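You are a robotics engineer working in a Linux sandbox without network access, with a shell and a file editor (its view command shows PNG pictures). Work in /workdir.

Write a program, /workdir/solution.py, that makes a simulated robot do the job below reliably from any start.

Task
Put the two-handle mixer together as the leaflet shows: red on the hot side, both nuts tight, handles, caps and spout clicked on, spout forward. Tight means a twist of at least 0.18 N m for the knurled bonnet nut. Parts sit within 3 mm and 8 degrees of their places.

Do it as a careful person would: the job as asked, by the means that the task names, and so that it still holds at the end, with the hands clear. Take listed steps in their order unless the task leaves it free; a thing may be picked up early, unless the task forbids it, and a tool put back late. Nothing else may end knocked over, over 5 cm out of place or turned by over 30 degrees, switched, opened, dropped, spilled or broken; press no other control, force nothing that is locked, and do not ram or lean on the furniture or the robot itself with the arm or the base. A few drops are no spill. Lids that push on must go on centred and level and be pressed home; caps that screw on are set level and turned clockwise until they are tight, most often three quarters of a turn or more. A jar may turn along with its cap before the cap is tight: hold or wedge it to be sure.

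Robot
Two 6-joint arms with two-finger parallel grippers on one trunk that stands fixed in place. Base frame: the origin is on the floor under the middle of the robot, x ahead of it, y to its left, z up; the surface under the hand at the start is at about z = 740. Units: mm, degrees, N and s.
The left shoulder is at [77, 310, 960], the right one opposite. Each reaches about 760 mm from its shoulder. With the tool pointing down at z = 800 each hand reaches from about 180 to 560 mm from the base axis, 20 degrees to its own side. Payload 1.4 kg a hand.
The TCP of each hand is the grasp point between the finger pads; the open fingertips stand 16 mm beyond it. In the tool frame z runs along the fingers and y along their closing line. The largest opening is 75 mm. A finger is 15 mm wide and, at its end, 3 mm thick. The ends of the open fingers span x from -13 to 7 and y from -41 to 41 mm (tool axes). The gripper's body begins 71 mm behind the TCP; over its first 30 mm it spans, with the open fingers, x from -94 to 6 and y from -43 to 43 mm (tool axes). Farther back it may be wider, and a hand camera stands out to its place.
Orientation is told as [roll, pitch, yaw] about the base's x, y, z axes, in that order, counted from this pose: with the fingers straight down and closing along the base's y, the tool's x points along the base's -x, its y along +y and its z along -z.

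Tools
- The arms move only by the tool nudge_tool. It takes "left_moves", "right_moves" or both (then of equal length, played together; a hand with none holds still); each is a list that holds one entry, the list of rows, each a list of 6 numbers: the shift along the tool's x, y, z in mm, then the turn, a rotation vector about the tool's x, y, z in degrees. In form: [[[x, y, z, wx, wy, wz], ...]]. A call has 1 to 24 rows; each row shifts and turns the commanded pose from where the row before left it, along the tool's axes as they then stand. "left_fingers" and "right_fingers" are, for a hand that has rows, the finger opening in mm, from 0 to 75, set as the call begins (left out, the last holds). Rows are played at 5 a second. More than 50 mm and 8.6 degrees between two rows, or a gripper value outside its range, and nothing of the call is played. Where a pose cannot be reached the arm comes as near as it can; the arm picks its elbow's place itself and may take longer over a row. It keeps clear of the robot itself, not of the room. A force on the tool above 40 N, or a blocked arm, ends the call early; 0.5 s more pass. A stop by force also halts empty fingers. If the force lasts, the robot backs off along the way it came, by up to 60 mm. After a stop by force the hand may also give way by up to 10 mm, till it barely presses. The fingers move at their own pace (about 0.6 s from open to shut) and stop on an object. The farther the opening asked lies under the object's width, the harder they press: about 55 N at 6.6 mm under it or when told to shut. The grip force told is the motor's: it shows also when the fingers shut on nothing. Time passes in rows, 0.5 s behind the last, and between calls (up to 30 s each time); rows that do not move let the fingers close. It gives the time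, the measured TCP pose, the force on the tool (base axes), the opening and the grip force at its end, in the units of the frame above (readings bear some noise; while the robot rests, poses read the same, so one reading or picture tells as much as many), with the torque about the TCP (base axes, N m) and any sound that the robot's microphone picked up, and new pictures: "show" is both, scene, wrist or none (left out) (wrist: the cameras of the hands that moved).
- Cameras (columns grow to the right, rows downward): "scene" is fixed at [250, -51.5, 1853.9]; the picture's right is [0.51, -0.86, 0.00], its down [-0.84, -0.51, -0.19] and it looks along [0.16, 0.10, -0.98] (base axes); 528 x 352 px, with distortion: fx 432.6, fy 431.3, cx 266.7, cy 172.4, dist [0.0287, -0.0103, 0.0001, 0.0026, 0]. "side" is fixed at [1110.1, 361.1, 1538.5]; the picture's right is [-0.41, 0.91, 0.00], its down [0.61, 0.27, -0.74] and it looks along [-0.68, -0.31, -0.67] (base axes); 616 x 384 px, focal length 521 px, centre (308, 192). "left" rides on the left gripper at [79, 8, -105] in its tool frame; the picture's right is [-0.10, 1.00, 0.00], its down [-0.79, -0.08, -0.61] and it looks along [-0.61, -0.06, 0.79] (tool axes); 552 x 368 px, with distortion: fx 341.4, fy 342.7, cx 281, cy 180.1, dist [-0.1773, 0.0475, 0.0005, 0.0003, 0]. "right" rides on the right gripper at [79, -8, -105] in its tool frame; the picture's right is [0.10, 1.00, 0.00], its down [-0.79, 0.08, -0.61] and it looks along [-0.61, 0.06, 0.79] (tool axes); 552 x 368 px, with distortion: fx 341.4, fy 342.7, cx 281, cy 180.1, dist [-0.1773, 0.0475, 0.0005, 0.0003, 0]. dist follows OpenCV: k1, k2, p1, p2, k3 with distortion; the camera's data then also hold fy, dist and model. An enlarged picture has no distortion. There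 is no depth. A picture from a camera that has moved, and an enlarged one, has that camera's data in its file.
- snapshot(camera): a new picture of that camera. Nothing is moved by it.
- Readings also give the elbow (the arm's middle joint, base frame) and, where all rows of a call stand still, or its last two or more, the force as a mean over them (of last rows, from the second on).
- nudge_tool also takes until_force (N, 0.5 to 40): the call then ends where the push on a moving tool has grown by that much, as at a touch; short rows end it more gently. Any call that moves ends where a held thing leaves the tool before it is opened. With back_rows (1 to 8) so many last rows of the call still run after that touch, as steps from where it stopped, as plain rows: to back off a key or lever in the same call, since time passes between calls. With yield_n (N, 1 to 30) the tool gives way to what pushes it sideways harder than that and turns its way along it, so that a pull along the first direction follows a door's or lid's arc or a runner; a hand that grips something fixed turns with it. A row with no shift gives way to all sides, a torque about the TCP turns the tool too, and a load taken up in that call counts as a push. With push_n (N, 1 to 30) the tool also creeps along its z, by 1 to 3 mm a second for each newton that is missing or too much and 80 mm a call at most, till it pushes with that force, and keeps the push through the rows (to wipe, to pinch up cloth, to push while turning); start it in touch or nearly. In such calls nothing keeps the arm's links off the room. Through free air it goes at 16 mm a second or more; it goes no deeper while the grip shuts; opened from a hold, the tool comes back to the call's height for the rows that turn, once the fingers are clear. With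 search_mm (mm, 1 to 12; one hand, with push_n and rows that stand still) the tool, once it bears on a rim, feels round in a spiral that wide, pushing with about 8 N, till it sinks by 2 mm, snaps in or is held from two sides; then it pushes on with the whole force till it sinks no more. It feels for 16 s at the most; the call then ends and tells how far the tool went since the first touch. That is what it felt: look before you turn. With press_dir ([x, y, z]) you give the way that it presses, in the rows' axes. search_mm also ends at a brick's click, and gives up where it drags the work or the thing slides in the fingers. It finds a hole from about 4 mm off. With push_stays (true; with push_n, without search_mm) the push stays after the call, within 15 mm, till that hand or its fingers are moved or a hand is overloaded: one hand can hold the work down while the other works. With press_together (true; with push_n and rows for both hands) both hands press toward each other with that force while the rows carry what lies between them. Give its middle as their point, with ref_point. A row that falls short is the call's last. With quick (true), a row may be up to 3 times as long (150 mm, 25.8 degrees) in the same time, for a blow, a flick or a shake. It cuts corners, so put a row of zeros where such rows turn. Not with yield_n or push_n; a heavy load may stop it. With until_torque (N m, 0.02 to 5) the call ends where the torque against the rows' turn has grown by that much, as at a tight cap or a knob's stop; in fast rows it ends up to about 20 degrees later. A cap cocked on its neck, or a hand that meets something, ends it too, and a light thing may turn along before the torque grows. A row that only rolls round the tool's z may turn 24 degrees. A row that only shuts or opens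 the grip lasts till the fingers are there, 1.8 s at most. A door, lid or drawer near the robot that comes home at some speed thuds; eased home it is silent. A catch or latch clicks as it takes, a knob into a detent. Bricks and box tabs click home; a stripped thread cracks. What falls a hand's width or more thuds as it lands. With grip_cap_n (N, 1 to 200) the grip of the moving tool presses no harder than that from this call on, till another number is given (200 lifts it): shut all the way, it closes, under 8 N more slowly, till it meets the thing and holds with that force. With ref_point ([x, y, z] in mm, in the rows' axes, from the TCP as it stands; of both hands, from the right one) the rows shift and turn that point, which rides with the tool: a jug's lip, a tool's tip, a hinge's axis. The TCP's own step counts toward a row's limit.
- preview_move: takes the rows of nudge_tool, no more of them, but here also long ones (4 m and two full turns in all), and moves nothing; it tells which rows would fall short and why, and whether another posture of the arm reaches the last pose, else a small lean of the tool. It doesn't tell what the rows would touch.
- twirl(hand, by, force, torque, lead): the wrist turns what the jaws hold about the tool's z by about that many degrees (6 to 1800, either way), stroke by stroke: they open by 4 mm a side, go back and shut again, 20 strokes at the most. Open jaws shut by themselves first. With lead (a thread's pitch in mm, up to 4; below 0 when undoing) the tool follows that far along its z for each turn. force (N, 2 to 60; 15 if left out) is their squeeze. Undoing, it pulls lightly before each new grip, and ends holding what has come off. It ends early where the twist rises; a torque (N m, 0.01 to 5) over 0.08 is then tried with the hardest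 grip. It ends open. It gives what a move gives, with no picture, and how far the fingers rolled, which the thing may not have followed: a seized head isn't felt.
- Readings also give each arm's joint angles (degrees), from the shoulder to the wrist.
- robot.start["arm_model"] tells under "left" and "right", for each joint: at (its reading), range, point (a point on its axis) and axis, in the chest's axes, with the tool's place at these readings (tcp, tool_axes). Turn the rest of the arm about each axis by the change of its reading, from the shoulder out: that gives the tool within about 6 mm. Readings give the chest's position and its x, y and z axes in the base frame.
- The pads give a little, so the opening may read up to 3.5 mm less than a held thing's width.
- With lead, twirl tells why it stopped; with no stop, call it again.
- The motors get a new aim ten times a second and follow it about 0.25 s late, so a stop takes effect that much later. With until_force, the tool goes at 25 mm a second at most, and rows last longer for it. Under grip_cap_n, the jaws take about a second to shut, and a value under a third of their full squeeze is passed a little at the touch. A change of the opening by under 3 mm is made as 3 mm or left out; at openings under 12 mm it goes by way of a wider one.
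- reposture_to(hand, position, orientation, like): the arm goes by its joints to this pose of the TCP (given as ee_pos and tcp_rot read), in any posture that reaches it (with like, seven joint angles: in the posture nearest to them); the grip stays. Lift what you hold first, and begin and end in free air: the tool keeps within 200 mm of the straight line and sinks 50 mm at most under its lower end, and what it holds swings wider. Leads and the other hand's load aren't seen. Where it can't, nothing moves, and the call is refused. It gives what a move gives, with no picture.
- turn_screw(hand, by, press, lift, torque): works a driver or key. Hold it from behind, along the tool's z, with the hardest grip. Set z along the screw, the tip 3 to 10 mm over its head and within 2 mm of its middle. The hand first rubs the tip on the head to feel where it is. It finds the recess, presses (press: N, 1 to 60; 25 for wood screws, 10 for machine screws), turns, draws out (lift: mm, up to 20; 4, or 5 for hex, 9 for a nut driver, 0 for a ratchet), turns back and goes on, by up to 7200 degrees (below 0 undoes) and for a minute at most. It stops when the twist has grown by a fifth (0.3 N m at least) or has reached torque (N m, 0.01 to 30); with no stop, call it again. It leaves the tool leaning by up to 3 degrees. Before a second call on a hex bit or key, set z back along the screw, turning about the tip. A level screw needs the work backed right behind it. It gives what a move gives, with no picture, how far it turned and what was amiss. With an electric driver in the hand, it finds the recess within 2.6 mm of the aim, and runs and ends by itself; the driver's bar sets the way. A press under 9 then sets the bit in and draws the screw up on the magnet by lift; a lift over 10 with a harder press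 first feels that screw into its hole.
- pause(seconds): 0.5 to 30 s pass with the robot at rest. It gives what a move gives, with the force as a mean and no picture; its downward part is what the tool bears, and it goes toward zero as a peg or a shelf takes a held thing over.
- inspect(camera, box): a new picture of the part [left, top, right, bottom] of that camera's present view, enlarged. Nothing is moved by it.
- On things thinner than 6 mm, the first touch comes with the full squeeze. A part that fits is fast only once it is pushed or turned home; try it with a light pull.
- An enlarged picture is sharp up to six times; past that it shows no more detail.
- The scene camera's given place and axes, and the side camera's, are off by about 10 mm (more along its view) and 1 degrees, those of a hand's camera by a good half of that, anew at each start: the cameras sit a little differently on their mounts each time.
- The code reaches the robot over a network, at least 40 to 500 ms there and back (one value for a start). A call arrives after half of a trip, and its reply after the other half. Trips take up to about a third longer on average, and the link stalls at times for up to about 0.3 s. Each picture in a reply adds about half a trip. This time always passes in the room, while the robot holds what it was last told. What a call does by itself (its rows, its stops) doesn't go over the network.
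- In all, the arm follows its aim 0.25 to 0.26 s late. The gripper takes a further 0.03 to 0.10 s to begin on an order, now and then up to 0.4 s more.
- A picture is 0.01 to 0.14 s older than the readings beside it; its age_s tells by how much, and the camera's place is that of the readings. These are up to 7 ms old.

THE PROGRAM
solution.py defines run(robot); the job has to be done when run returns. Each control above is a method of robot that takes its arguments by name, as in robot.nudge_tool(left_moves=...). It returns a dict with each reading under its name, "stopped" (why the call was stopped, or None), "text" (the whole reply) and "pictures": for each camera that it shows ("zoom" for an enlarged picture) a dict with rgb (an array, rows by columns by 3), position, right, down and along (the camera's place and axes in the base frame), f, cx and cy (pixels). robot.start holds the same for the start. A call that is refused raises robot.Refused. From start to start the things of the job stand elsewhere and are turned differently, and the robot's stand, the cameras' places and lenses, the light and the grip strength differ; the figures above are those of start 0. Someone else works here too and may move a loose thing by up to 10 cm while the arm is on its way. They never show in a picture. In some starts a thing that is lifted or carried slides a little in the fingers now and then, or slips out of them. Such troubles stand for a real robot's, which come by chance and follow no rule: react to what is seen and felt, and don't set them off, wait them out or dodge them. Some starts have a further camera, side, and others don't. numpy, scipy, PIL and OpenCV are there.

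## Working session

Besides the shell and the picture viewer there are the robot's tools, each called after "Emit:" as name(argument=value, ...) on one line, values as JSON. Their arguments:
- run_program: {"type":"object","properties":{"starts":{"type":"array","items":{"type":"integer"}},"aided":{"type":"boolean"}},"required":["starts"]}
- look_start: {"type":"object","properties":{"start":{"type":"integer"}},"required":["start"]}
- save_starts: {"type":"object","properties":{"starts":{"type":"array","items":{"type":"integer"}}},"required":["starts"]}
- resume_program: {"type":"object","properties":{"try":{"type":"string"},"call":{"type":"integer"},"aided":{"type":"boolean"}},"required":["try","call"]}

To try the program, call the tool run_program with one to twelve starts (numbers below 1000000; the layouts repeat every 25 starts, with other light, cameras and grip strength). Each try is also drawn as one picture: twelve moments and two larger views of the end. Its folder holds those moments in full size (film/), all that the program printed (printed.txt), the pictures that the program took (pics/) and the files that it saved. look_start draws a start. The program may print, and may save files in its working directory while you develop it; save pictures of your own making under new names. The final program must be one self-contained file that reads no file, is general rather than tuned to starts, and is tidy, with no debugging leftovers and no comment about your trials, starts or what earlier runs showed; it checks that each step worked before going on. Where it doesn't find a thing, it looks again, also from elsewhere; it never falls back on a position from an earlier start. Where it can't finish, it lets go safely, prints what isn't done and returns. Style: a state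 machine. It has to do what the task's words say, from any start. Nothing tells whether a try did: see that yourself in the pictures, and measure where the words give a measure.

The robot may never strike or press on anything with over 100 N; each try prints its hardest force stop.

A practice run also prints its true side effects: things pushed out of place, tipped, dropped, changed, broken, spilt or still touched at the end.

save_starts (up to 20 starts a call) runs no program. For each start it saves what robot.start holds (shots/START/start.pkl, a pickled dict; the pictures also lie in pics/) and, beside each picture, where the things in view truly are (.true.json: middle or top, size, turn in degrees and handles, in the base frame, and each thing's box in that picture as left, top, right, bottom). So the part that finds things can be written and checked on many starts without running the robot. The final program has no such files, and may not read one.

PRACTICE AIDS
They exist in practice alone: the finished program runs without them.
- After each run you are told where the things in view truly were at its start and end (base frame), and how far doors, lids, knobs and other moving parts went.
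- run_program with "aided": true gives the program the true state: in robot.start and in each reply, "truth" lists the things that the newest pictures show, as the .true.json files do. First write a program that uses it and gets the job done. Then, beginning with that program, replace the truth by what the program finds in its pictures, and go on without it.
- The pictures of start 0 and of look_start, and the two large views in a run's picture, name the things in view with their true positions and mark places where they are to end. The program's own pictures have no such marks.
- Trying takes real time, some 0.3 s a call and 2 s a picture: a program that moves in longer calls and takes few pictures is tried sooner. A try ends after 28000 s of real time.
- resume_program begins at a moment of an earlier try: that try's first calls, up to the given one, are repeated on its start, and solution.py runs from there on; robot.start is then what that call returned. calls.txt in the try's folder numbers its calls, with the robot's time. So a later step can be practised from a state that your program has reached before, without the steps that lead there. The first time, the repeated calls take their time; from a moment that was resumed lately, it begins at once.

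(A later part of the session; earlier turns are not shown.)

View /workdir/tmp/a.png

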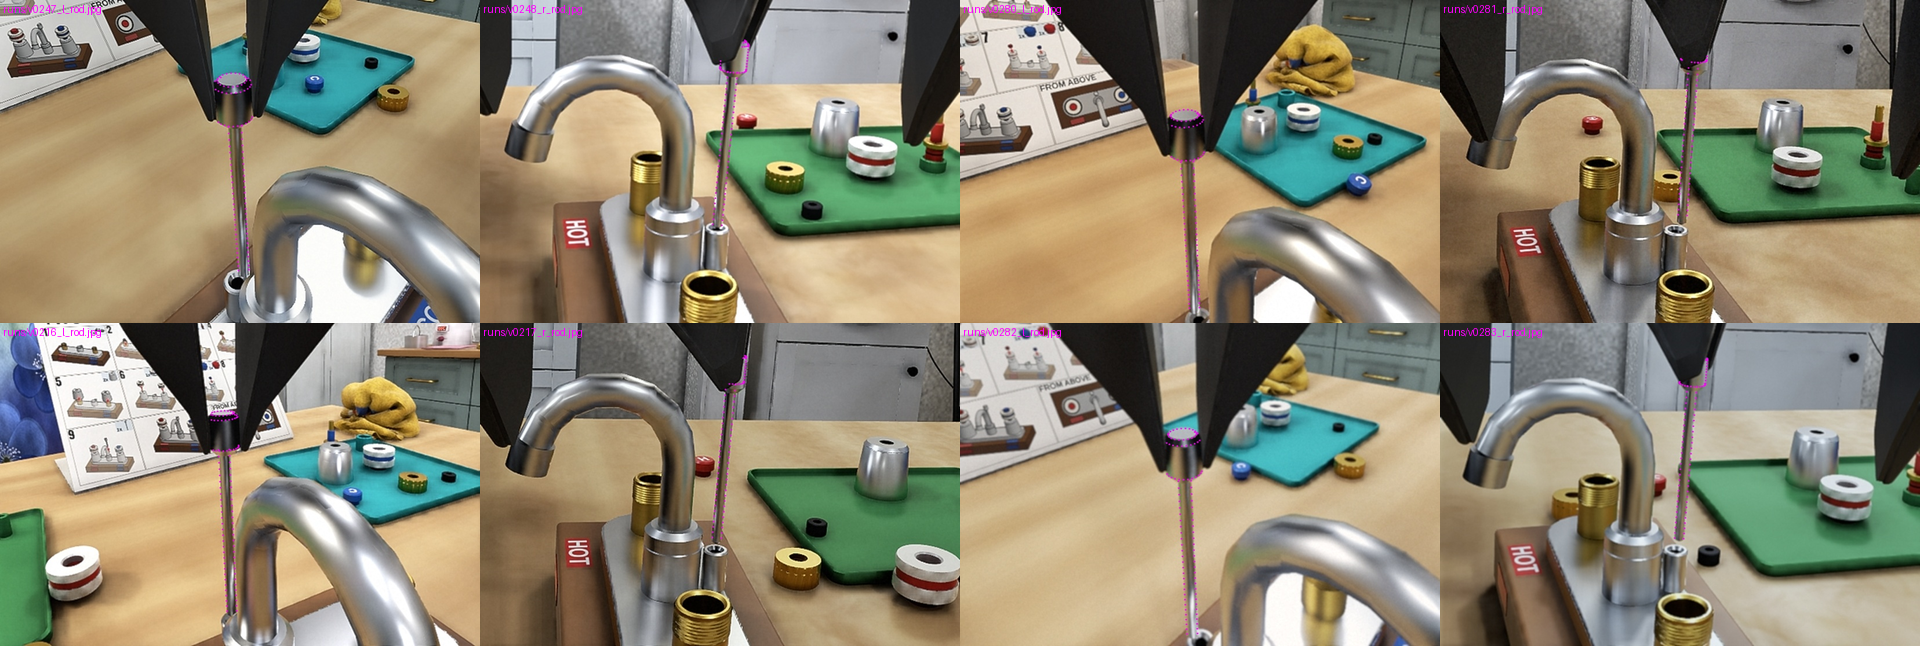

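```bash
cd /workdir; ls; wc -l src/*.py; cat dev/b.sh; cat dev/tail.py
```

```text
dev
pics
runs
shots
solution.py
src
start0
tmp
  158 src/a_geometry.py
  242 src/b_shapes.py
  152 src/c_vision.py
  115 src/d_belief.py
  168 src/e_arm.py
  185 src/f_bench.py
  194 src/g_survey.py
  121 src/h_body.py
  274 src/i_parts.py
  121 src/j_job.py
 1730 total
#!/bin/bash
# dev/b.sh [experiment.py] [run call]   -> development build
cd /workdir; cat src/*.py dev/tail.py > solution.py
[ -n "$1" ] && [ "$1" != "-" ] && cat "$1" >> solution.py
if [ -n "$2" ]; then python3 - "$2" "$3" >> solution.py <<'P'
import sys,base64,zlib
print('CALL0=%s\nCKPT=%r'%(sys.argv[2],base64.b64encode(zlib.compress(open(f'/workdir/runs/{sys.argv[1]}/ck{sys.argv[2]}.pkl','rb').read())).decode()))
P
fi
python3 -c "import ast;ast.parse(open('/workdir/solution.py').read())"

# ================================================================ development only
import pickle,time,sys,os,base64,zlib
np.set_printoptions(precision=2,suppress=True,linewidth=200)
class Log:
    def __init__(s,robot):
        s.r=robot;s.log=[];s.start=robot.start;s.Refused=robot.Refused;s.n=globals().get('CALL0',0);s.t0=time.time()
    def __getattr__(s,name):
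        f=getattr(s.r,name)
        def g(**kw):
            r=f(**kw);s.n+=1
            if 'truth' in r: s.truth=r['truth']
            odd=[l for l in r['text'].split('\n') if l and not l.startswith(('clock','left_','right_','chest','left joints','right joints')) ] if name not in('inspect','snapshot') else []
            odd=[l for l in odd if 'picture' not in l.lower() and 'truth' not in l and 'stops so far' not in l]
            if odd: print('   [%d] %s:'%(s.n,name),' | '.join(odd)[:330])
            s.log.append((s.n,name,kw,{k:v for k,v in r.items() if k not in('pictures','text','truth')}))
            return r
        return g
LOG=None;VERBOSE=True
def dbg(*a): say('  ',*a)
def say(*a): print('%d'%LOG.n,*a,flush=True)
_locate=locate
def locate(picture,shape,expected,spread,blockers=(),**k):
    t=time.time();fit=_locate(picture,shape,expected,spread,blockers,**k);FITS.append((fit,blockers,expected,time.time()-t));return fit
FITS=[]
def overlay(picture,shape,T,blockers,name):
    im=cv2.resize(picture.raw,None,fx=1.5,fy=1.5,interpolation=cv2.INTER_CUBIC)
    for u in Outline(picture,shape,T,blockers).pixels: cv2.circle(im,tuple(int(v) for v in ((u+.5)*1.5-.5)*16),14,(255,0,255),-1,cv2.LINE_AA,4)
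    if picture.camera.parent: im=im[::-1,::-1]
    cv2.imwrite('v%04d_%s.jpg'%(LOG.n,name.replace(' ','_')),im[...,::-1])
_pinit=Picture.__init__
def pinit(s,data,camera): _pinit(s,data,camera);s.raw=np.ascontiguousarray(data['rgb']);s.data={k:v for k,v in data.items() if k!='rgb'}
Picture.__init__=pinit
_see=Bench.see
def see(s,picture,thing,*a,**k):
    FITS.clear();before=thing.local;ok=_see(s,picture,thing,*a,**k);fit,bl,exp,dt=FITS[-1] if FITS[-1][0].score>FITS[0][0].score+.07 else FITS[0]
    if VERBOSE: say('  see',picture.camera.name[0]+('z' if picture.focal[0]>500 else ''),thing.name,'ok' if ok else 'NO','/'.join('%.2f'%f[0].score for f in FITS),'off',untwist(inverse(exp)@fit.T).round(1),'moved',untwist(inverse(before)@thing.local).round(1),'sur %.0f'%SUR)
    overlay(picture,thing.shape,fit.T,bl,picture.camera.name[0]+'_'+thing.name)
    with open('seen.pkl','ab') as f: pickle.dump(dict(n=LOG.n,name=thing.name,ok=ok,fit=fit.T,score=fit.score,T=inverse(picture.camera.T)@thing.T,cam=picture.camera.T,data=picture.data,png=cv2.imencode('.jpg',picture.raw,[cv2.IMWRITE_JPEG_QUALITY,95])[1],exp=exp,
        gap=picture.camera.parent.gap if picture.camera.parent else None,mount=picture.camera.local,parent=getattr(thing.parent,'name',None),others={n:t.T for n,t in s.things.items()}),f)
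    return ok
Bench.see=see;SUR=0
_sur=Belief.surprise
def sur(s,*a): globals()['SUR']=_sur(s,*a);return SUR
Belief.surprise=sur
def state(arm,T=None,tag=''):
    W=arm.T;r=arm.link.readings
    say(tag,arm.name[0],'t',r['clock'],W[:3,3].round(1),'' if T is None else 'e %s %s'%((W[:3,3]-T[:3,3]).round(1),rotvec(W[:3,:3]@T[:3,:3].T).round(1)),'F',arm.value('contact_force'),'M',arm.value('wrist_torque'),'dq',(arm.linkage.solve(arm.command)[0]-arm.joints).round(1),'gap',arm.gap,arm.value('gripper_force'))
def truth(*names):
    for t in getattr(LOG,'truth',[]):
        if any(n in t['name'] for n in names): say('   truth',t['name'],t['centre'],t['yaw'],t['tilt'],t['foot_top_z'])
class _P(pickle.Pickler):
    def persistent_id(s,o):
        if o is LOG: return 'robot'
        if isinstance(o,Shape):
            for k,v in SHAPES.items():
                if v is o: return 'shape:'+k
        if isinstance(o,type) and o.__name__ in globals() and globals()[o.__name__] is o and o.__module__==Link.__module__: return 'class:'+o.__name__
        if isinstance(o,np.ndarray) and o.dtype==np.float32 and o.ndim==3: return 'img:1:1'
        if isinstance(o,np.ndarray) and o.dtype==np.uint8 and o.ndim==3: return 'img:%d:%d'%o.shape[:2]
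class _U(pickle.Unpickler):
    def persistent_load(s,p):
        k=p.split(':');return LOG if p=='robot' else SHAPES[k[1]] if k[0]=='shape' else globals()[k[1]] if k[0]=='class' else np.zeros((int(k[1]),int(k[2]),3),np.uint8)
def checkpoint(job,tag=''):
    with open('ck%d.pkl'%LOG.n,'wb') as f: _P(f).dump(job)
    say('==',tag)
def restore():
    import io
    job=_U(io.BytesIO(zlib.decompress(base64.b64decode(CKPT)))).load()
    b=getattr(job,'bench',job)
    b.things['body'].shape=BODY
    for c in ('green','teal'):
        if c in b.things: b.things[c].shape=tray_shape(c)
    if not isinstance(b.scene,Camera):
        b.link.heard=''
        for c,n in [(a.camera,a.name) for a in b.arms.values()]+[(b.scene,'scene')]:
            c.__class__=Camera;c.link=b.link;c.name=n;c.first=Picture(LOG.snapshot(camera=n)['pictures'][n],c)
    if getattr(job,'fitter',None): job.fitter.kind=KINDS[kind_of(job.fitter.part.name)]
    return job
def _wrap(name):
    f=getattr(Job,name)
    def g(s):
        s.next=name;s.bench.link.readings.pop('pictures',None)
        checkpoint(s,'%s %s t=%.0f real=%.0f cpu=%.0f'%(name.upper(),s.todo[:1],s.bench.link.readings['clock'],time.time()-LOG.t0,time.process_time()))
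        return f(s)
    setattr(Job,name,g)
for _n,_f in list(vars(Job).items()):
    if callable(_f) and _f.__code__.co_argcount==1 and not _n.startswith('_'): _wrap(_n)
_survey=Surveyor.survey
def survey(s,names):
    r=_survey(s,names);say('  body',Hauler(s.bench).place.round(1),{k:[p.tolist() for p in v] for k,v in r.items() if v},'missing',[n for n in names if n not in s.things]);return r
Surveyor.survey=survey
_tiles=Surveyor.tiles
def tiles(s):
    r=_tiles(s);cv2.imwrite('p%04d.jpg'%LOG.n,Plan(r,15).image[::-1,::-1,::-1].astype(np.uint8));return r
Surveyor.tiles=tiles
def resume(R):
    job=restore();job.run(getattr(job,job.next))
def aided_survey(b):
    rng=np.random.default_rng(0)
    for t in b.link.robot.start['truth']:
        n=t['name'];x,y,_=t['centre'];z=t['foot_top_z'][0];side='hot' if y>0 else 'cold';e=rng.normal(size=2)*3
        if n=='faucet body': b.add('body',body_shape(),flat(x+e[0],y+e[1],TABLE,t['yaw']),[6,6,0,0,0,2]);continue
        kind=next((k for k in SHAPES if k in n),None)
        if not kind: continue
        if kind=='spout': x,y=apply(flat(x,y,0,t['yaw']),(0,36,0))[:2]
        z=TABLE+(TRAY_FLOOR if z>742 else 0)
        b.add(kind if kind in('spout','rod') else side+' '+kind,SHAPES[kind],flat(x+e[0],y+e[1],z,t['yaw']),[6,6,.3,1,1,3])
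        if kind=='cartridge':
            c='green' if y>0 else 'teal';at=SOCKETS[c][side+' cartridge'];b.add(c,tray_shape(c),flat(x+e[0],y+e[1],TABLE,t['yaw'])@shift(-at[0],-at[1]),[6,6,0,0,0,2])
_run=globals().get('run')
def run(robot):
    globals()['LOG']=Log(robot);out=sys.stdout
    class Tee:
        def write(s,t):
            open('log.txt','a').write(t)
        def flush(s): pass
    sys.stdout=Tee()
    try: (globals().get('main') or (resume if 'CKPT' in globals() else _run))(LOG)
    finally:
        sys.stdout=out;lines=open('log.txt').read().split('\n')
        print('\n'.join(l[:160] for l in lines if l.startswith(('Trouble','Not done','The mixer')))[-1500:])
        pickle.dump(LOG.log,open('log.pkl','wb'));print('calls',LOG.n,'real %.0f s cpu %.0f'%(time.time()-LOG.t0,time.process_time()))
```

```bash
cd /workdir; cat src/a_geometry.py src/b_shapes.py src/c_vision.py
```

```text
"""Puts the two-handle mixer together in the order of its leaflet.

The arms are soft and their readings are degrees off, so the work goes by sight: edge models of
the parts are fitted to the pictures, and one Kalman filter holds the arms' errors, the cameras'
mounts and the places of all things. The body is first drawn near and turned to face the robot,
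where both hands can work on it from above. Units: mm, degrees, N, N m.
"""
import math
from collections import Counter
from dataclasses import dataclass
from functools import cache, cached_property

import cv2
import numpy as np
from scipy.spatial import ConvexHull
from scipy.spatial.transform import Rotation

TABLE = 740.0
SIDES = {"left": 1, "right": -1}


# ---------------------------------------------------------------- geometry

DOWN = np.diag([-1.0, 1.0, -1.0])
UP = np.array([0.0, 0.0, 1.0])


def rot(vector):
    x, y, z = np.radians(vector)
    angle = math.sqrt(x * x + y * y + z * z) + 1e-12
    K = np.array([[0, -z, y], [z, 0, -x], [-y, x, 0]]) / angle
    return np.eye(3) + math.sin(angle) * K + (1 - math.cos(angle)) * K @ K


def rotvec(R):
    return np.degrees(Rotation.from_matrix(R).as_rotvec())


def pose(R, place):
    T = np.eye(4)
    T[:3, :3], T[:3, 3] = R, place
    return T


def shift(x=0.0, y=0.0, z=0.0):
    return pose(np.eye(3), (x, y, z))


def flat(x, y, z, yaw=0.0):
    return pose(rot((0, 0, yaw)), (x, y, z))


def twist(v):
    return pose(rot(v[3:]), v[:3])


def untwist(T):
    return np.r_[T[:3, 3], rotvec(T[:3, :3])]


def inverse(T):
    return pose(T[:3, :3].T, -T[:3, :3].T @ T[:3, 3])


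def apply(T, points):
    return np.asarray(points, float) @ T[:3, :3].T + T[:3, 3]


def length(v):
    return np.linalg.norm(v, axis=-1)


def unit(v):
    return v / np.maximum(length(v)[..., None], 1e-9)


def wrap(angle):
    return (angle + 180) % 360 - 180


def bearing(v):
    return math.degrees(math.atan2(v[1], v[0]))


def tilt(T):
    return math.degrees(math.acos(np.clip(T[2, 2], -1, 1)))


def aim(yaw, lean):
    """A hand's orientation: fingers down, tipped forward by lean, and turned to face yaw."""
    return rot((0, 0, yaw)) @ rot((0, -lean, 0)) @ DOWN


def between(A, B, step, turn):
    """The poses on the straight way from A to B, without A."""
    move = untwist(inverse(A) @ B)
    count = math.ceil(max(length(move[:3]) / step, length(move[3:]) / turn, 1e-6))
    return [A @ twist(move * (i + 1) / count) for i in range(count)]


class Linkage:
    """One arm's joints as its motors read them."""

    REST = np.array([0, 0, 90, 90, 90, 0.0])
    LOW = np.array([-148, -88, 2, -88, 2, -118.0])
    HIGH = np.array([173, 118, 175, 88, 178, 118.0])
    STIFFNESS = np.radians([80, 80, 80, 10, 10, 10])
    MASSES = np.array([1.4, 1.0, 0.45, 0.4, 0.7])

    def __init__(self, side, height):
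        self.side = side
        self.foot = np.array([60, 300 * side, height])
        self.pivots = self.foot + [[0, 0, 0], [20, 0, 0], [20, 0, 264], [265, 0, 324], [265, 0, 250], [265, 0, 250]]
        self.axes = np.array([[0, 0, -side], [0, 1, 0], [0, 1, 0], [0, 1, 0], [side, 0, 0], [0, 0, side]], float)
        self.tool = pose(DOWN, self.foot + [221, 0, 83.7])

    def forward(self, joints):
        """The tool's pose, and each joint's pivot and axis."""
        T, pivots, axes = np.eye(4), [], []
        for pivot, axis, angle in zip(self.pivots, self.axes, joints - self.REST):
            pivots.append(apply(T, pivot))
            axes.append(T[:3, :3] @ axis)
            R = rot(axis * angle)
            T = T @ pose(R, pivot - R @ pivot)
        return T @ self.tool, np.array(pivots), np.array(axes)

    def solve(self, T):
        """The joints for a pose, and by how much (mm or degrees) they stay inside their limits."""
        R = T[:3, :3]
        wrist = T[:3, 3] - 166.3 * R[:, 2] - 44 * R[:, 0] - self.foot
        swing = bearing(wrist)
        local = rot((0, 0, -swing)) @ R
        sway = math.degrees(math.asin(np.clip(local[1, 2], -1, 1)))
        lean = math.degrees(math.atan2(local[0, 2], -local[2, 2]))
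        out = math.hypot(*wrist[:2]) - 20 - 74 * math.sin(math.radians(lean))
        up = wrist[2] + 74 * math.cos(math.radians(lean))
        upper, fore = 264.0, math.hypot(245, 60)
        spare = upper + fore - math.hypot(out, up)
        span = np.clip(math.hypot(out, up), 20, upper + fore - 1e-6)
        elbow = math.degrees(math.acos((span**2 - upper**2 - fore**2) / (2 * upper * fore))) + bearing((245, 60))
        shoulder = 90 - bearing((out, up)) - math.degrees(math.acos((upper**2 + span**2 - fore**2) / (2 * upper * span)))
        roll = bearing(((rot((0, -lean, 0)) @ rot((sway, 0, 0))).T @ local @ DOWN)[:, 0])
        joints = np.array([-self.side * swing, shoulder, elbow, 180 - lean - shoulder - elbow,
                           90 + self.side * sway, self.side * roll])
        return joints, min(spare, (joints - self.LOW).min(), (self.HIGH - joints).min())

    def weight(self, joints):
        """The torque that the arm's own weight puts on each joint."""
        T, pivots, axes = self.forward(joints)
        middles = np.array([pivots[1:3].mean(0), pivots[2:4].mean(0), pivots[3], pivots[4], apply(T, (-40, 0, -100))])
        moments = np.cross(middles - pivots[:, None], -9.81e-3 * self.MASSES[:, None] * UP)
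        return (np.einsum("jkc,jc->jk", moments, axes) * np.triu(np.ones((6, 5)), -1)).sum(1)

    def jacobian(self, joints, point):
        """Joint torques for each unit of force at a point and of torque."""
        _, pivots, axes = self.forward(joints)
        return np.c_[np.cross(axes, point - pivots) / 1000, axes]


# ---------------------------------------------------------------- shapes


def box(low, high):
    return np.array([(x, y, z) for x in (low[0], high[0]) for y in (low[1], high[1]) for z in (low[2], high[2])], float)


def circle(radius, z=0.0, at=(0, 0), count=16):
    angles = np.linspace(0, 2 * np.pi, count, endpoint=False)
    return np.c_[at[0] + radius * np.cos(angles), at[1] + radius * np.sin(angles), np.full(count, z)]


def rounded(x, y, radii, z):
    """The outline of a rectangle of half sizes x and y with round corners."""
    points = []
    for k, ((sx, sy), r) in enumerate(zip(((1, 1), (-1, 1), (-1, -1), (1, -1)), radii)):
        for angle in np.radians(np.linspace(0, 90, 7) + 90 * k):
            points.append((sx * (x - r) + r * math.cos(angle), sy * (y - r) + r * math.sin(angle), z))
    return points + points[:1]


class Shape:
    """A thing's edges, round sides and solids, in its own frame."""

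    def __init__(self):
        self.edges = np.zeros((0, 7))    # point, direction, trust
        self.sides = np.zeros((0, 8))    # point on the axis, axis, radius, slope
        self.solids = []                 # bounding planes, and the profile of a turned solid
        self.faces = []                  # the triangles of the other solids

    def line(self, points, step=2.0, trust=1.0):
        points = np.array(points, float)
        for a, b in zip(points[:-1], points[1:]):
            count = math.ceil(length(b - a) / step - 1e-6)
            u = (np.arange(count)[:, None] + 0.5) / max(count, 1)
            self.edges = np.r_[self.edges, np.c_[a + u * (b - a), np.tile([*unit(b - a), trust], (count, 1))]]
        return self

    def ring(self, radius, z, at=(0, 0), trust=1.0, frame=np.eye(4)):
        count = int(np.clip(radius * 4, 20, 56))
        points, along = circle(radius, z, at, count), np.cross(UP, circle(1, count=count))
        self.edges = np.r_[self.edges, np.c_[apply(frame, points), along @ frame[:3, :3].T, np.full(count, trust)]]
        return self

    def rings(self, *rings):
        """Rings round the z axis, each as radius, z and perhaps trust."""
        for radius, z, *trust in rings:
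            self.ring(radius, z, (0, 0), *trust)
        return self

    def tube(self, a, b, first, last, step=2.0):
        a, b = np.array(a, float), np.array(b, float)
        count = math.ceil(length(b - a) / step)
        u = (np.arange(count)[:, None] + 0.5) / count
        self.sides = np.r_[self.sides, np.c_[a + u * (b - a), np.tile(unit(b - a), (count, 1)),
                                             first + u * (last - first), np.full(count, (last - first) / length(b - a))]]
        return self

    def hull(self, points, profile=None, pad=0.0):
        hull = ConvexHull(points)
        self.solids.append((np.unique(hull.equations.round(4), axis=0) - (0, 0, 0, pad), profile))
        if profile is None:
            self.faces += list(points[hull.simplices])
        return self

    def turned(self, profile, bore=(0, 0), at=(0, 0), shown=True):
        """A solid of (radius, z) pairs from the bottom up; bore is its hole's radius and floor."""
        profile = np.array(profile, float)
        for (r0, z0), (r1, z1) in zip(profile[:-1], profile[1:]):
            if shown and z1 - z0 > 2.4:
                self.tube((*at, z0), (*at, z1), r0, r1, 1.5 if z1 - z0 < 30 else 3)
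        r = profile[:, 0].max()
        return self.hull(box((at[0] - r, at[1] - r, profile[0, 1]), (at[0] + r, at[1] + r, profile[-1, 1])),
                         (np.array(at), profile, bore))

    @cached_property
    def skin(self):
        """Points all over the solids, about 4 mm apart."""
        points = []
        for a, b, c in self.faces:
            u = np.linspace(0, 1, math.ceil(max(length(b - a), length(c - a), length(c - b)) / 3) + 1)
            u, v = (each[np.add.outer(u, u) < 1.001][:, None] for each in np.meshgrid(u, u))
            points.append(a + u * (b - a) + v * (c - a))
        if points:
            points = np.concatenate(points)
            points = [points[np.unique((points / 5).round(), axis=0, return_index=True)[1]]]
        for at, outer, (bore, _) in (profile for _, profile in self.solids if profile):
            outer = np.r_[outer, [(bore, outer[-1, 1])]]
            for a, b in zip(outer[:-1], outer[1:]):
                for radius, z in np.linspace(a, b, math.ceil(length(b - a) / 4), endpoint=False):
                    points.append(circle(radius, z, at, math.ceil(radius * 1.6)))
        return np.concatenate(points)

    @cached_property
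    def ball(self):
        middle = (self.skin.min(0) + self.skin.max(0)) / 2
        return middle, length(self.skin - middle).max()

    def contour(self, eye):
        """Edge points, their directions and trust, with the round sides' outlines as seen from eye."""
        centre, axis, radius, slope = self.sides[:, :3], self.sides[:, 3:6], self.sides[:, 6:7], self.sides[:, 7:]
        height = ((eye - centre) * axis).sum(1, keepdims=True)
        toward = eye - centre - height * axis
        cos = np.clip((radius + slope * height) / (length(toward)[:, None] + 1e-9), -1, 1)
        toward = unit(toward)
        lines = [self.edges]
        for sign in (1, -1):
            out = cos * toward + sign * np.sqrt(1 - cos * cos) * np.cross(axis, toward)
            lines.append(np.c_[centre + radius * out, unit(axis + slope * out), np.abs(cos) < 0.98])
        lines = np.concatenate(lines)
        return lines[:, :3], lines[:, 3:6], lines[:, 6]

    def hides(self, points, eye, inset=0.35):
        """Which points the solids, shrunk by inset, cover from eye."""
        rays, hidden = eye - points, np.zeros(len(points), bool)
        for planes, profile in self.solids:
            rate = rays @ planes[:, :3].T
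            rate[np.abs(rate) < 1e-9] = 1e-9
            cross = -(points @ planes[:, :3].T + planes[:, 3] + inset) / rate
            enter, leave = np.where(rate < 0, cross, 0).max(1).clip(0), np.where(rate > 0, cross, 1).min(1)
            hit = np.nonzero((enter < leave) & ~hidden)[0]
            if profile is not None and len(hit):
                at, outer, (bore, floor) = profile
                steps = enter[hit, None] + (leave - enter)[hit, None] * np.linspace(0, 1, 40) ** 1.5
                way = points[hit, None] + rays[hit, None] * steps[..., None]
                r, z = length(way[..., :2] - at), way[..., 2]
                wall = np.minimum(*(np.interp(z + d, outer[:, 1], outer[:, 0]) for d in (-inset, inset)))
                hit = hit[((r < wall - inset) & ((r > bore + inset) | (z < floor - inset) | (bore == 0))).any(1)]
            hidden[hit] = True
        return hidden

    def distance(self, points):
        """How far each point lies outside the solids (never more than it truly does)."""
        least = np.full(len(points), np.inf)
        for planes, profile in self.solids:
            if profile is None:
                gap = (points @ planes[:, :3].T + planes[:, 3]).max(1)
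            else:
                at, outer, _ = profile
                beside = length(points[:, :2] - at)[:, None] - np.maximum(outer[:-1, 0], outer[1:, 0])
                beyond = np.maximum(points[:, 2:] - outer[1:, 1], outer[:-1, 1] - points[:, 2:])
                gap = (np.hypot(beside.clip(0), beyond.clip(0)) + np.maximum(beside, beyond).clip(None, 0)).min(1)
            least = np.minimum(least, gap)
        return least


WELLS = {"hot": (-76, 0), "cold": (76, 0)}
GUIDE = (0, 25)
TRAY_FLOOR = 3.7
SOCKETS = {"green": {"hot cartridge": (0, 75), "rod": (70, 75)},
           "teal": {"cold cartridge": (-5, 75), "spout": (65, 75)}}


def body_shape():
    shape = Shape().hull(box((-124.5, -54.5, 0), (124.5, 54.5, 35.5)))
    shape.line(rounded(124.8, 54.6, [0] * 4, 35.3), 8, 0.15)
    shape.line(rounded(105, 29.9, (12, 29.9, 29.9, 12), 49.5), 5, 0.15)
    shape.hull(np.array(rounded(105, 29.5, (12, 29, 29, 12), 38)[::3] + rounded(105, 29.5, (12, 29, 29, 12), 49.5)[::3]))
    for at in WELLS.values():
        x0, x1 = at[0] - 20.1, at[0] + 20.1
        shape.line([(x0, -50.4, 37.6), (x1, -50.4, 37.6), (x1, -35.1, 37.6), (x0, -35.1, 37.6), (x0, -50.4, 37.6)], 4)
        shape.line([(x0, -55.9, 12.9), (x1, -55.9, 12.9), (x1, -55.9, 27.4), (x0, -55.9, 27.4), (x0, -55.9, 12.9)], 5, 0.5)
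        shape.turned([(11.8, 51), (11.8, 72), (12.2, 73), (12.2, 85)], (9, 55), at)
        shape.ring(8.5, 84, at).ring(11.3, 86, at).ring(11.8, 51, at, 0.3)
    shape.turned([(14.9, 51), (14.9, 75.5)], (9.5, 55)).ring(9.06, 75.5).ring(14, 76.5).ring(14.9, 51, trust=0.3)
    return shape.turned([(5, 51), (5, 74)], (3, 55), GUIDE).ring(5, 74, GUIDE)


@cache
def tray_shape(colour):
    shape = Shape()
    shape.line(rounded(110, 120, [10] * 4, 0.5), 8, 0.3).line(rounded(109, 119, [9] * 4, 9), 8, 0.3)
    for sign in (-1, 1):
        shape.hull(box((-109, sign * 116, 0), (109, sign * 119.5, 9.5)))
        shape.hull(box((sign * 106, -119, 0), (sign * 109.5, 119, 9.5)))
    for name, at in SOCKETS[colour].items():
        radius, top = {"rod": (5.5, 28), "spout": (12.3, 26)}.get(name, (11.5, 11))
        shape.turned([(radius, TRAY_FLOOR), (radius, top)], (radius - 2.5, TRAY_FLOOR), at, shown=False)
    return shape


def spout_shape():
    shape = Shape().turned([(8.9, 0), (8.9, 25), (15.05, 25), (15.05, 32.2), (11.9, 35.1), (8.1, 35.1), (8.1, 68.6)])
    shape.rings((15.05, 25), (15.05, 32.2), (8.4, 0, 0.3), *((8.9, z, 0.3) for z in (6.2, 8.2, 14.2, 16.2)))
    frames = [shift(y=-35.9, z=68.6) @ twist((0, 0, 0, angle, 0, 0)) @ shift(y=35.9) for angle in np.linspace(0, 167, 13)]
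    for a, b in zip(frames[:-1], frames[1:]):
        shape.tube(a[:3, 3], b[:3, 3], 8.1, 8.1, 4)
    for a, b in zip(frames[:-2:2], frames[2::2]):
        shape.hull(np.r_[apply(a, circle(7.9, count=8)), apply(b, circle(7.9, count=8))])
    end = frames[-1] @ twist((0, 0, -0.7, -1.2, 0, 0))
    shape.tube(end[:3, 3], apply(end, (0, 0, 13.8)), 10.25, 10.25).ring(10.25, 0, frame=end).ring(10.25, 13.8, frame=end)
    return shape.hull(apply(end, np.r_[circle(10.2, count=10), circle(10.2, 13.8, count=10)]))


FINGER = ([(6, 0, 16), (6, 2.8, 16), (-5.7, 0, 16), (-5.7, 2, 16), (6, 0, -11), (6, 7.6, -11), (-29, 1, -11)],
          [(6, 0, -11), (6, 7.6, -11), (-29, 1, -11), (6, 2, -75), (6, 28, -75), (6, 28, -58), (-80, 4, -75), (-75, 4, -58)])


@cache
def finger_shape(gap):
    """The fingers as their own camera sees them."""
    shape = Shape()
    for sign in (-1, 1):
        def finger(*points):
            return (np.array(points) + (0, gap / 2, 0)) * (1, sign, 1)
        shape.line(finger((6, 3, 15), (6, 7.6, -11.2), (6, 22.2, -46.4)), 3)
        shape.line(finger((6, 2.4, 16), (6, 0, 16)), 0.6)
        shape.line(finger((5, 0, 16), (-5.7, 0, 16), (-23.8, 0.3, -5), (-50, 2.3, -33)), 2.5)
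        shape.hull(finger(*FINGER[0])).hull(finger(*FINGER[1]))
    return shape.hull(box((-94, -43, -101), (6, 43, -68)))


@cache
def hand_shape(gap, side):
    """The room that a hand and its camera need."""
    shape = Shape()
    for sign in (-1, 1):
        for pad, points in zip((0, 2), FINGER):
            shape.hull((np.array(points) + (0, gap / 2, 0)) * (1, sign, 1), pad=pad)
    shape.hull(box((-94, -43, -101), (6, 43, -68)), pad=6).hull(box((-94, -45, -200), (20, 45, -101)), pad=6)
    return shape.hull(box((20, 8 * side - 15, -130), (100, 8 * side + 15, -95)), pad=6)


BODY = body_shape()
SHAPES = {
    "seat": Shape().turned([(8.1, 0), (8.1, 9.3), (7.5, 10)], (3.2, 0)).rings((7.7, 9.7), (8, 0.5), (3.2, 10, 0.3)),
    "cartridge": Shape()
    .turned([(8.2, 0), (8.2, 23.4), (11.45, 23.4), (11.45, 27.2), (5.75, 27.2), (5.75, 46.2), (3.95, 46.2), (3.95, 61.5)])
    .rings((8.1, 1.2), (8.2, 15.85), (8.2, 17.7), (11.45, 23.4), (11.3, 27.2), (5.75, 27.6, 0.3), (3.95, 46.8), (3.05, 61.5)),
    "nut": Shape().turned([(16.25, 0), (16.25, 16.2), (15.65, 16.9)], (6.5, 0)).rings((15.65, 16.9), (6.55, 16.9), (16.25, 0.5, 0.3)),
    "bell": Shape().turned([(24.9, 0), (20.9, 45.4), (18.2, 48.85)], (6.6, 0))
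    .rings((18.2, 48.85), (6.6, 48.85), (20.9, 45.4, 0.3), (24.85, 0.6, 0.3)),
    "handle": Shape()
    .turned([(11.6, 0), (11.6, 8.2), (21.6, 8.2), (21.6, 17.3), (20.35, 17.3), (20.35, 24.1), (21.6, 24.1), (21.6, 30.3), (21.25, 30.9)],
            (8.45, 23.9))
    .rings((21.25, 30.9), (9.7, 30.9), (8.45, 23.9), (20.35, 17.3), (21.6, 24.1, 0.3), (21.6, 8.2, 0.3), (11.6, 0.4, 0.3)),
    "cap": Shape().turned([(8.2, 0), (8.2, 7), (10.9, 7), (10.9, 14.45), (9.45, 16.05)])
    .rings((10.9, 7), (10.9, 14.45), (9.45, 16.05, 0.3), (8.1, 1, 0.3)),
    "spout": spout_shape(),
    "rod": Shape().turned([(2.36, 0), (2.36, 85.3), (6.5, 85.3), (6.5, 98.4), (5, 100)]).rings((6.5, 85.3), (6.5, 98.4), (5, 100)),
}

# ---------------------------------------------------------------- fitting shapes to pictures


def sample(image, pixels):
    pixels = pixels.astype(np.float32)
    return cv2.remap(image, pixels[..., 0], pixels[..., 1], cv2.INTER_LINEAR)


def edge_grain(image):
    """The way the edges run at each pixel, as cosine and sine of twice their angle."""
    gx, gy = (cv2.Sobel(image, cv2.CV_32F, *order, scale=1 / 8) for order in ((1, 0), (0, 1)))
    xx, yy, xy = (gx * gx).sum(2), (gy * gy).sum(2), (gx * gy).sum(2)
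    peak = cv2.dilate(xx + yy, np.ones((3, 3))) + 25
    return np.dstack([(xx - yy) / peak, 2 * xy / peak])


class Picture:
    def __init__(self, data, camera):
        self.camera = camera
        self.image = cv2.GaussianBlur(np.asarray(data["rgb"], np.float32), (0, 0), 0.7)
        self.size = np.array(self.image.shape[1::-1])
        self.focal = np.array([data["f"], data.get("fy", data["f"])])
        self.centre = np.array([data["cx"], data["cy"]])
        self.lens = np.array(data.get("dist", np.zeros(5)), float)
        self.grains = {}

    def project(self, points):
        """The pixels of points given in the camera's frame."""
        ray = points[..., :2] / np.maximum(points[..., 2:], 1.0)
        ray = ray / np.maximum(1, length(ray)[..., None] / 1.5)
        x, y = ray[..., 0], ray[..., 1]
        r2, (k1, k2, p1, p2, _) = x * x + y * y, self.lens
        scale = 1 + k1 * r2 + k2 * r2 * r2
        bent = np.stack([x * scale + 2 * p1 * x * y + p2 * (r2 + 2 * x * x),
                         y * scale + p1 * (r2 + 2 * y * y) + 2 * p2 * x * y], -1)
        return bent * self.focal + self.centre

    def shows(self, points, border=3):
        pixels = self.project(points)
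        return (points[..., 2] > 20) & (pixels > border).all(-1) & (pixels < self.size - 1 - border).all(-1)

    def grain(self, blur):
        if not self.grains:
            self.grains[0] = edge_grain(self.image)
        if blur not in self.grains:
            self.grains[blur] = cv2.GaussianBlur(self.grains[0], (0, 0), blur) * math.hypot(1, blur)
        return self.grains[blur]


class Outline:
    """What a picture should show of a shape at pose T (in the camera's frame), behind the blockers."""

    def __init__(self, picture, shape, T, blockers):
        eye = inverse(T)[:3, 3]
        points, along, trust = shape.contour(eye)
        seen = picture.shows(apply(T, points)) & (trust > 0)
        seen[seen] = ~shape.hides(points[seen], eye)
        for other, place in blockers:
            back = inverse(place)
            seen[seen] = ~other.hides(apply(back @ T, points[seen]), back[:3, 3], -0.4)
        self.points, self.trust = points[seen], trust[seen]
        spots = apply(T, self.points)
        self.pixels = picture.project(spots)
        way = unit(picture.project(apply(T, self.points + 0.1 * along[seen])) - self.pixels)
        self.normals = np.c_[-way[:, 1], way[:, 0]]
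        self.grain = np.c_[self.normals[:, 0] ** 2 - self.normals[:, 1] ** 2, 2 * self.normals.prod(1)]
        motions = np.concatenate([np.tile(np.eye(3), (len(spots), 1, 1)), np.radians(np.cross(np.eye(3), self.points[:, None]))], 1)
        self.flow = (picture.project(spots[:, None] + 0.01 * motions @ T[:3, :3].T) - self.pixels[:, None]) * 100
        self.enough = len(spots) >= 14

    def agreement(self, picture):
        return float((sample(picture.grain(0), self.pixels[None])[0] * self.grain).sum(1).mean()) if self.enough else 0.0


@dataclass
class Fit:
    T: np.ndarray          # the thing in the camera's frame
    weight: np.ndarray     # how firmly the edges fix each small motion of it
    pull: np.ndarray       # which way they would still draw it
    score: float

    def doubt(self, shape, picture):
        """The errors that tenths of a millimetre in the shape's sizes cause, mostly in distance and in tilt toward the camera."""
        middle, radius = shape.ball
        sight = middle - inverse(self.T)[:3, 3]
        axes = np.linalg.svd(sight[None])[2][1:] * 0.6 / radius
        errors = np.r_[[[*(0.2 * sight / radius), 0, 0, 0]], np.c_[np.cross(middle, axes), np.degrees(axes)]]
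        return errors.T @ errors + np.eye(6) * max(0.08, 0.25 * length(sight) / picture.focal[0]) ** 2


def refine(picture, shape, T, expected, firmness, blockers):
    """Draws a pose onto the nearest edges, held by the expected pose."""
    for reach in (3, 2, 2):
        outline = Outline(picture, shape, T, blockers)
        if not outline.enough:
            return Fit(T, np.zeros((6, 6)), np.zeros(6), 0.0)
        steps = np.arange(-reach - 1, reach + 1.1, 0.5)
        colours = sample(picture.image, outline.pixels[:, None] + outline.normals[:, None] * steps[:, None])
        change = length(colours[:, 2:] - colours[:, :-2])
        before, here, after = change[:, :-2], change[:, 1:-1], change[:, 2:]
        offsets = steps[2:-2] + 0.25 * (before - after) / np.minimum(before - 2 * here + after, -1e-3)
        strength = ((here >= before) & (here > after)) * here**3 / (here**2 + 64) / (here.max(1, keepdims=True) + 1e-3)
        A = np.einsum("nkc,nc->nk", outline.flow, outline.normals)
        move, rows, home = np.zeros(6), np.arange(len(A)), untwist(inverse(T) @ expected)
        for width in (0.6 * reach, 0.4 * reach, 0.3 * reach, 0.5):
            weights = strength / (1 + ((offsets - (A @ move)[:, None]) / width) ** 2) ** 2
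            best = weights.argmax(1)
            weights = weights[rows, best] * outline.trust
            weight, pull = A.T @ (A * weights[:, None]), A.T @ (weights * offsets[rows, best])
            move = np.linalg.solve(weight + firmness, pull + firmness @ home)
        T = T @ twist(move)
    return Fit(T, weight, pull - weight @ move, Outline(picture, shape, T, blockers).agreement(picture))


def locate(picture, shape, expected, spread, blockers=(), count=1200):
    """The pose that best explains the picture's edges, searched within the covariance spread."""
    outline = Outline(picture, shape, expected, blockers)
    if not outline.enough:
        return Fit(expected, np.zeros((6, 6)), np.zeros(6), 0.0)
    rng, firmness = np.random.default_rng(0), np.linalg.inv(spread)
    some = rng.permutation(len(outline.points))[:220]
    points, grain = outline.points[some].astype(np.float32), outline.grain[some].astype(np.float32)
    root = np.linalg.cholesky(spread)
    flow = np.swapaxes(outline.flow[some], 1, 2).reshape(-1, 6) @ root
    values, axes = np.linalg.eigh(flow.T @ flow / len(some))
    pixels, root = np.sqrt(np.maximum(values, 1e-9)), root @ axes
    guesses, span = np.r_[np.zeros((1, 6)), rng.normal(size=(count, 6)) * 1.2], pixels.max() / 4
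    while True:
        moves = guesses @ root.T
        turns = expected[:3, :3] @ Rotation.from_rotvec(np.radians(moves[:, 3:])).as_matrix()
        spots = points @ np.swapaxes(turns, 1, 2).astype(np.float32) + apply(expected, moves[:, :3])[:, None].astype(np.float32)
        blur = max(b for b in (0, 1, 2, 3, 4, 6) if b <= span * 0.8)
        scores = (sample(picture.grain(blur), picture.project(spots)) * grain).sum(2).mean(1) - 0.004 * (guesses**2).sum(1)
        best = []
        for i in np.argsort(-scores)[:300]:
            if len(best) < 24 and (not best or length((guesses[best] - guesses[i]) * pixels).min() > max(span * 0.7, 1.5)):
                best.append(i)
        guesses = guesses[best]
        if span < 1:
            break
        parents = guesses[(rng.random(count) ** 2 * len(best)).astype(int)]
        guesses = np.r_[guesses, parents + rng.normal(size=(count, 6)) * np.minimum(span / pixels, 0.6)]
        span *= 0.6

    def worth(fit):
        off = untwist(inverse(expected) @ fit.T)
        return fit.score - 0.004 * off @ firmness @ off

    starts = [expected] + [expected @ twist(root @ guess) for guess in guesses[:3]]
    return max((refine(picture, shape, T, expected, firmness, blockers) for T in starts), key=worth)
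```

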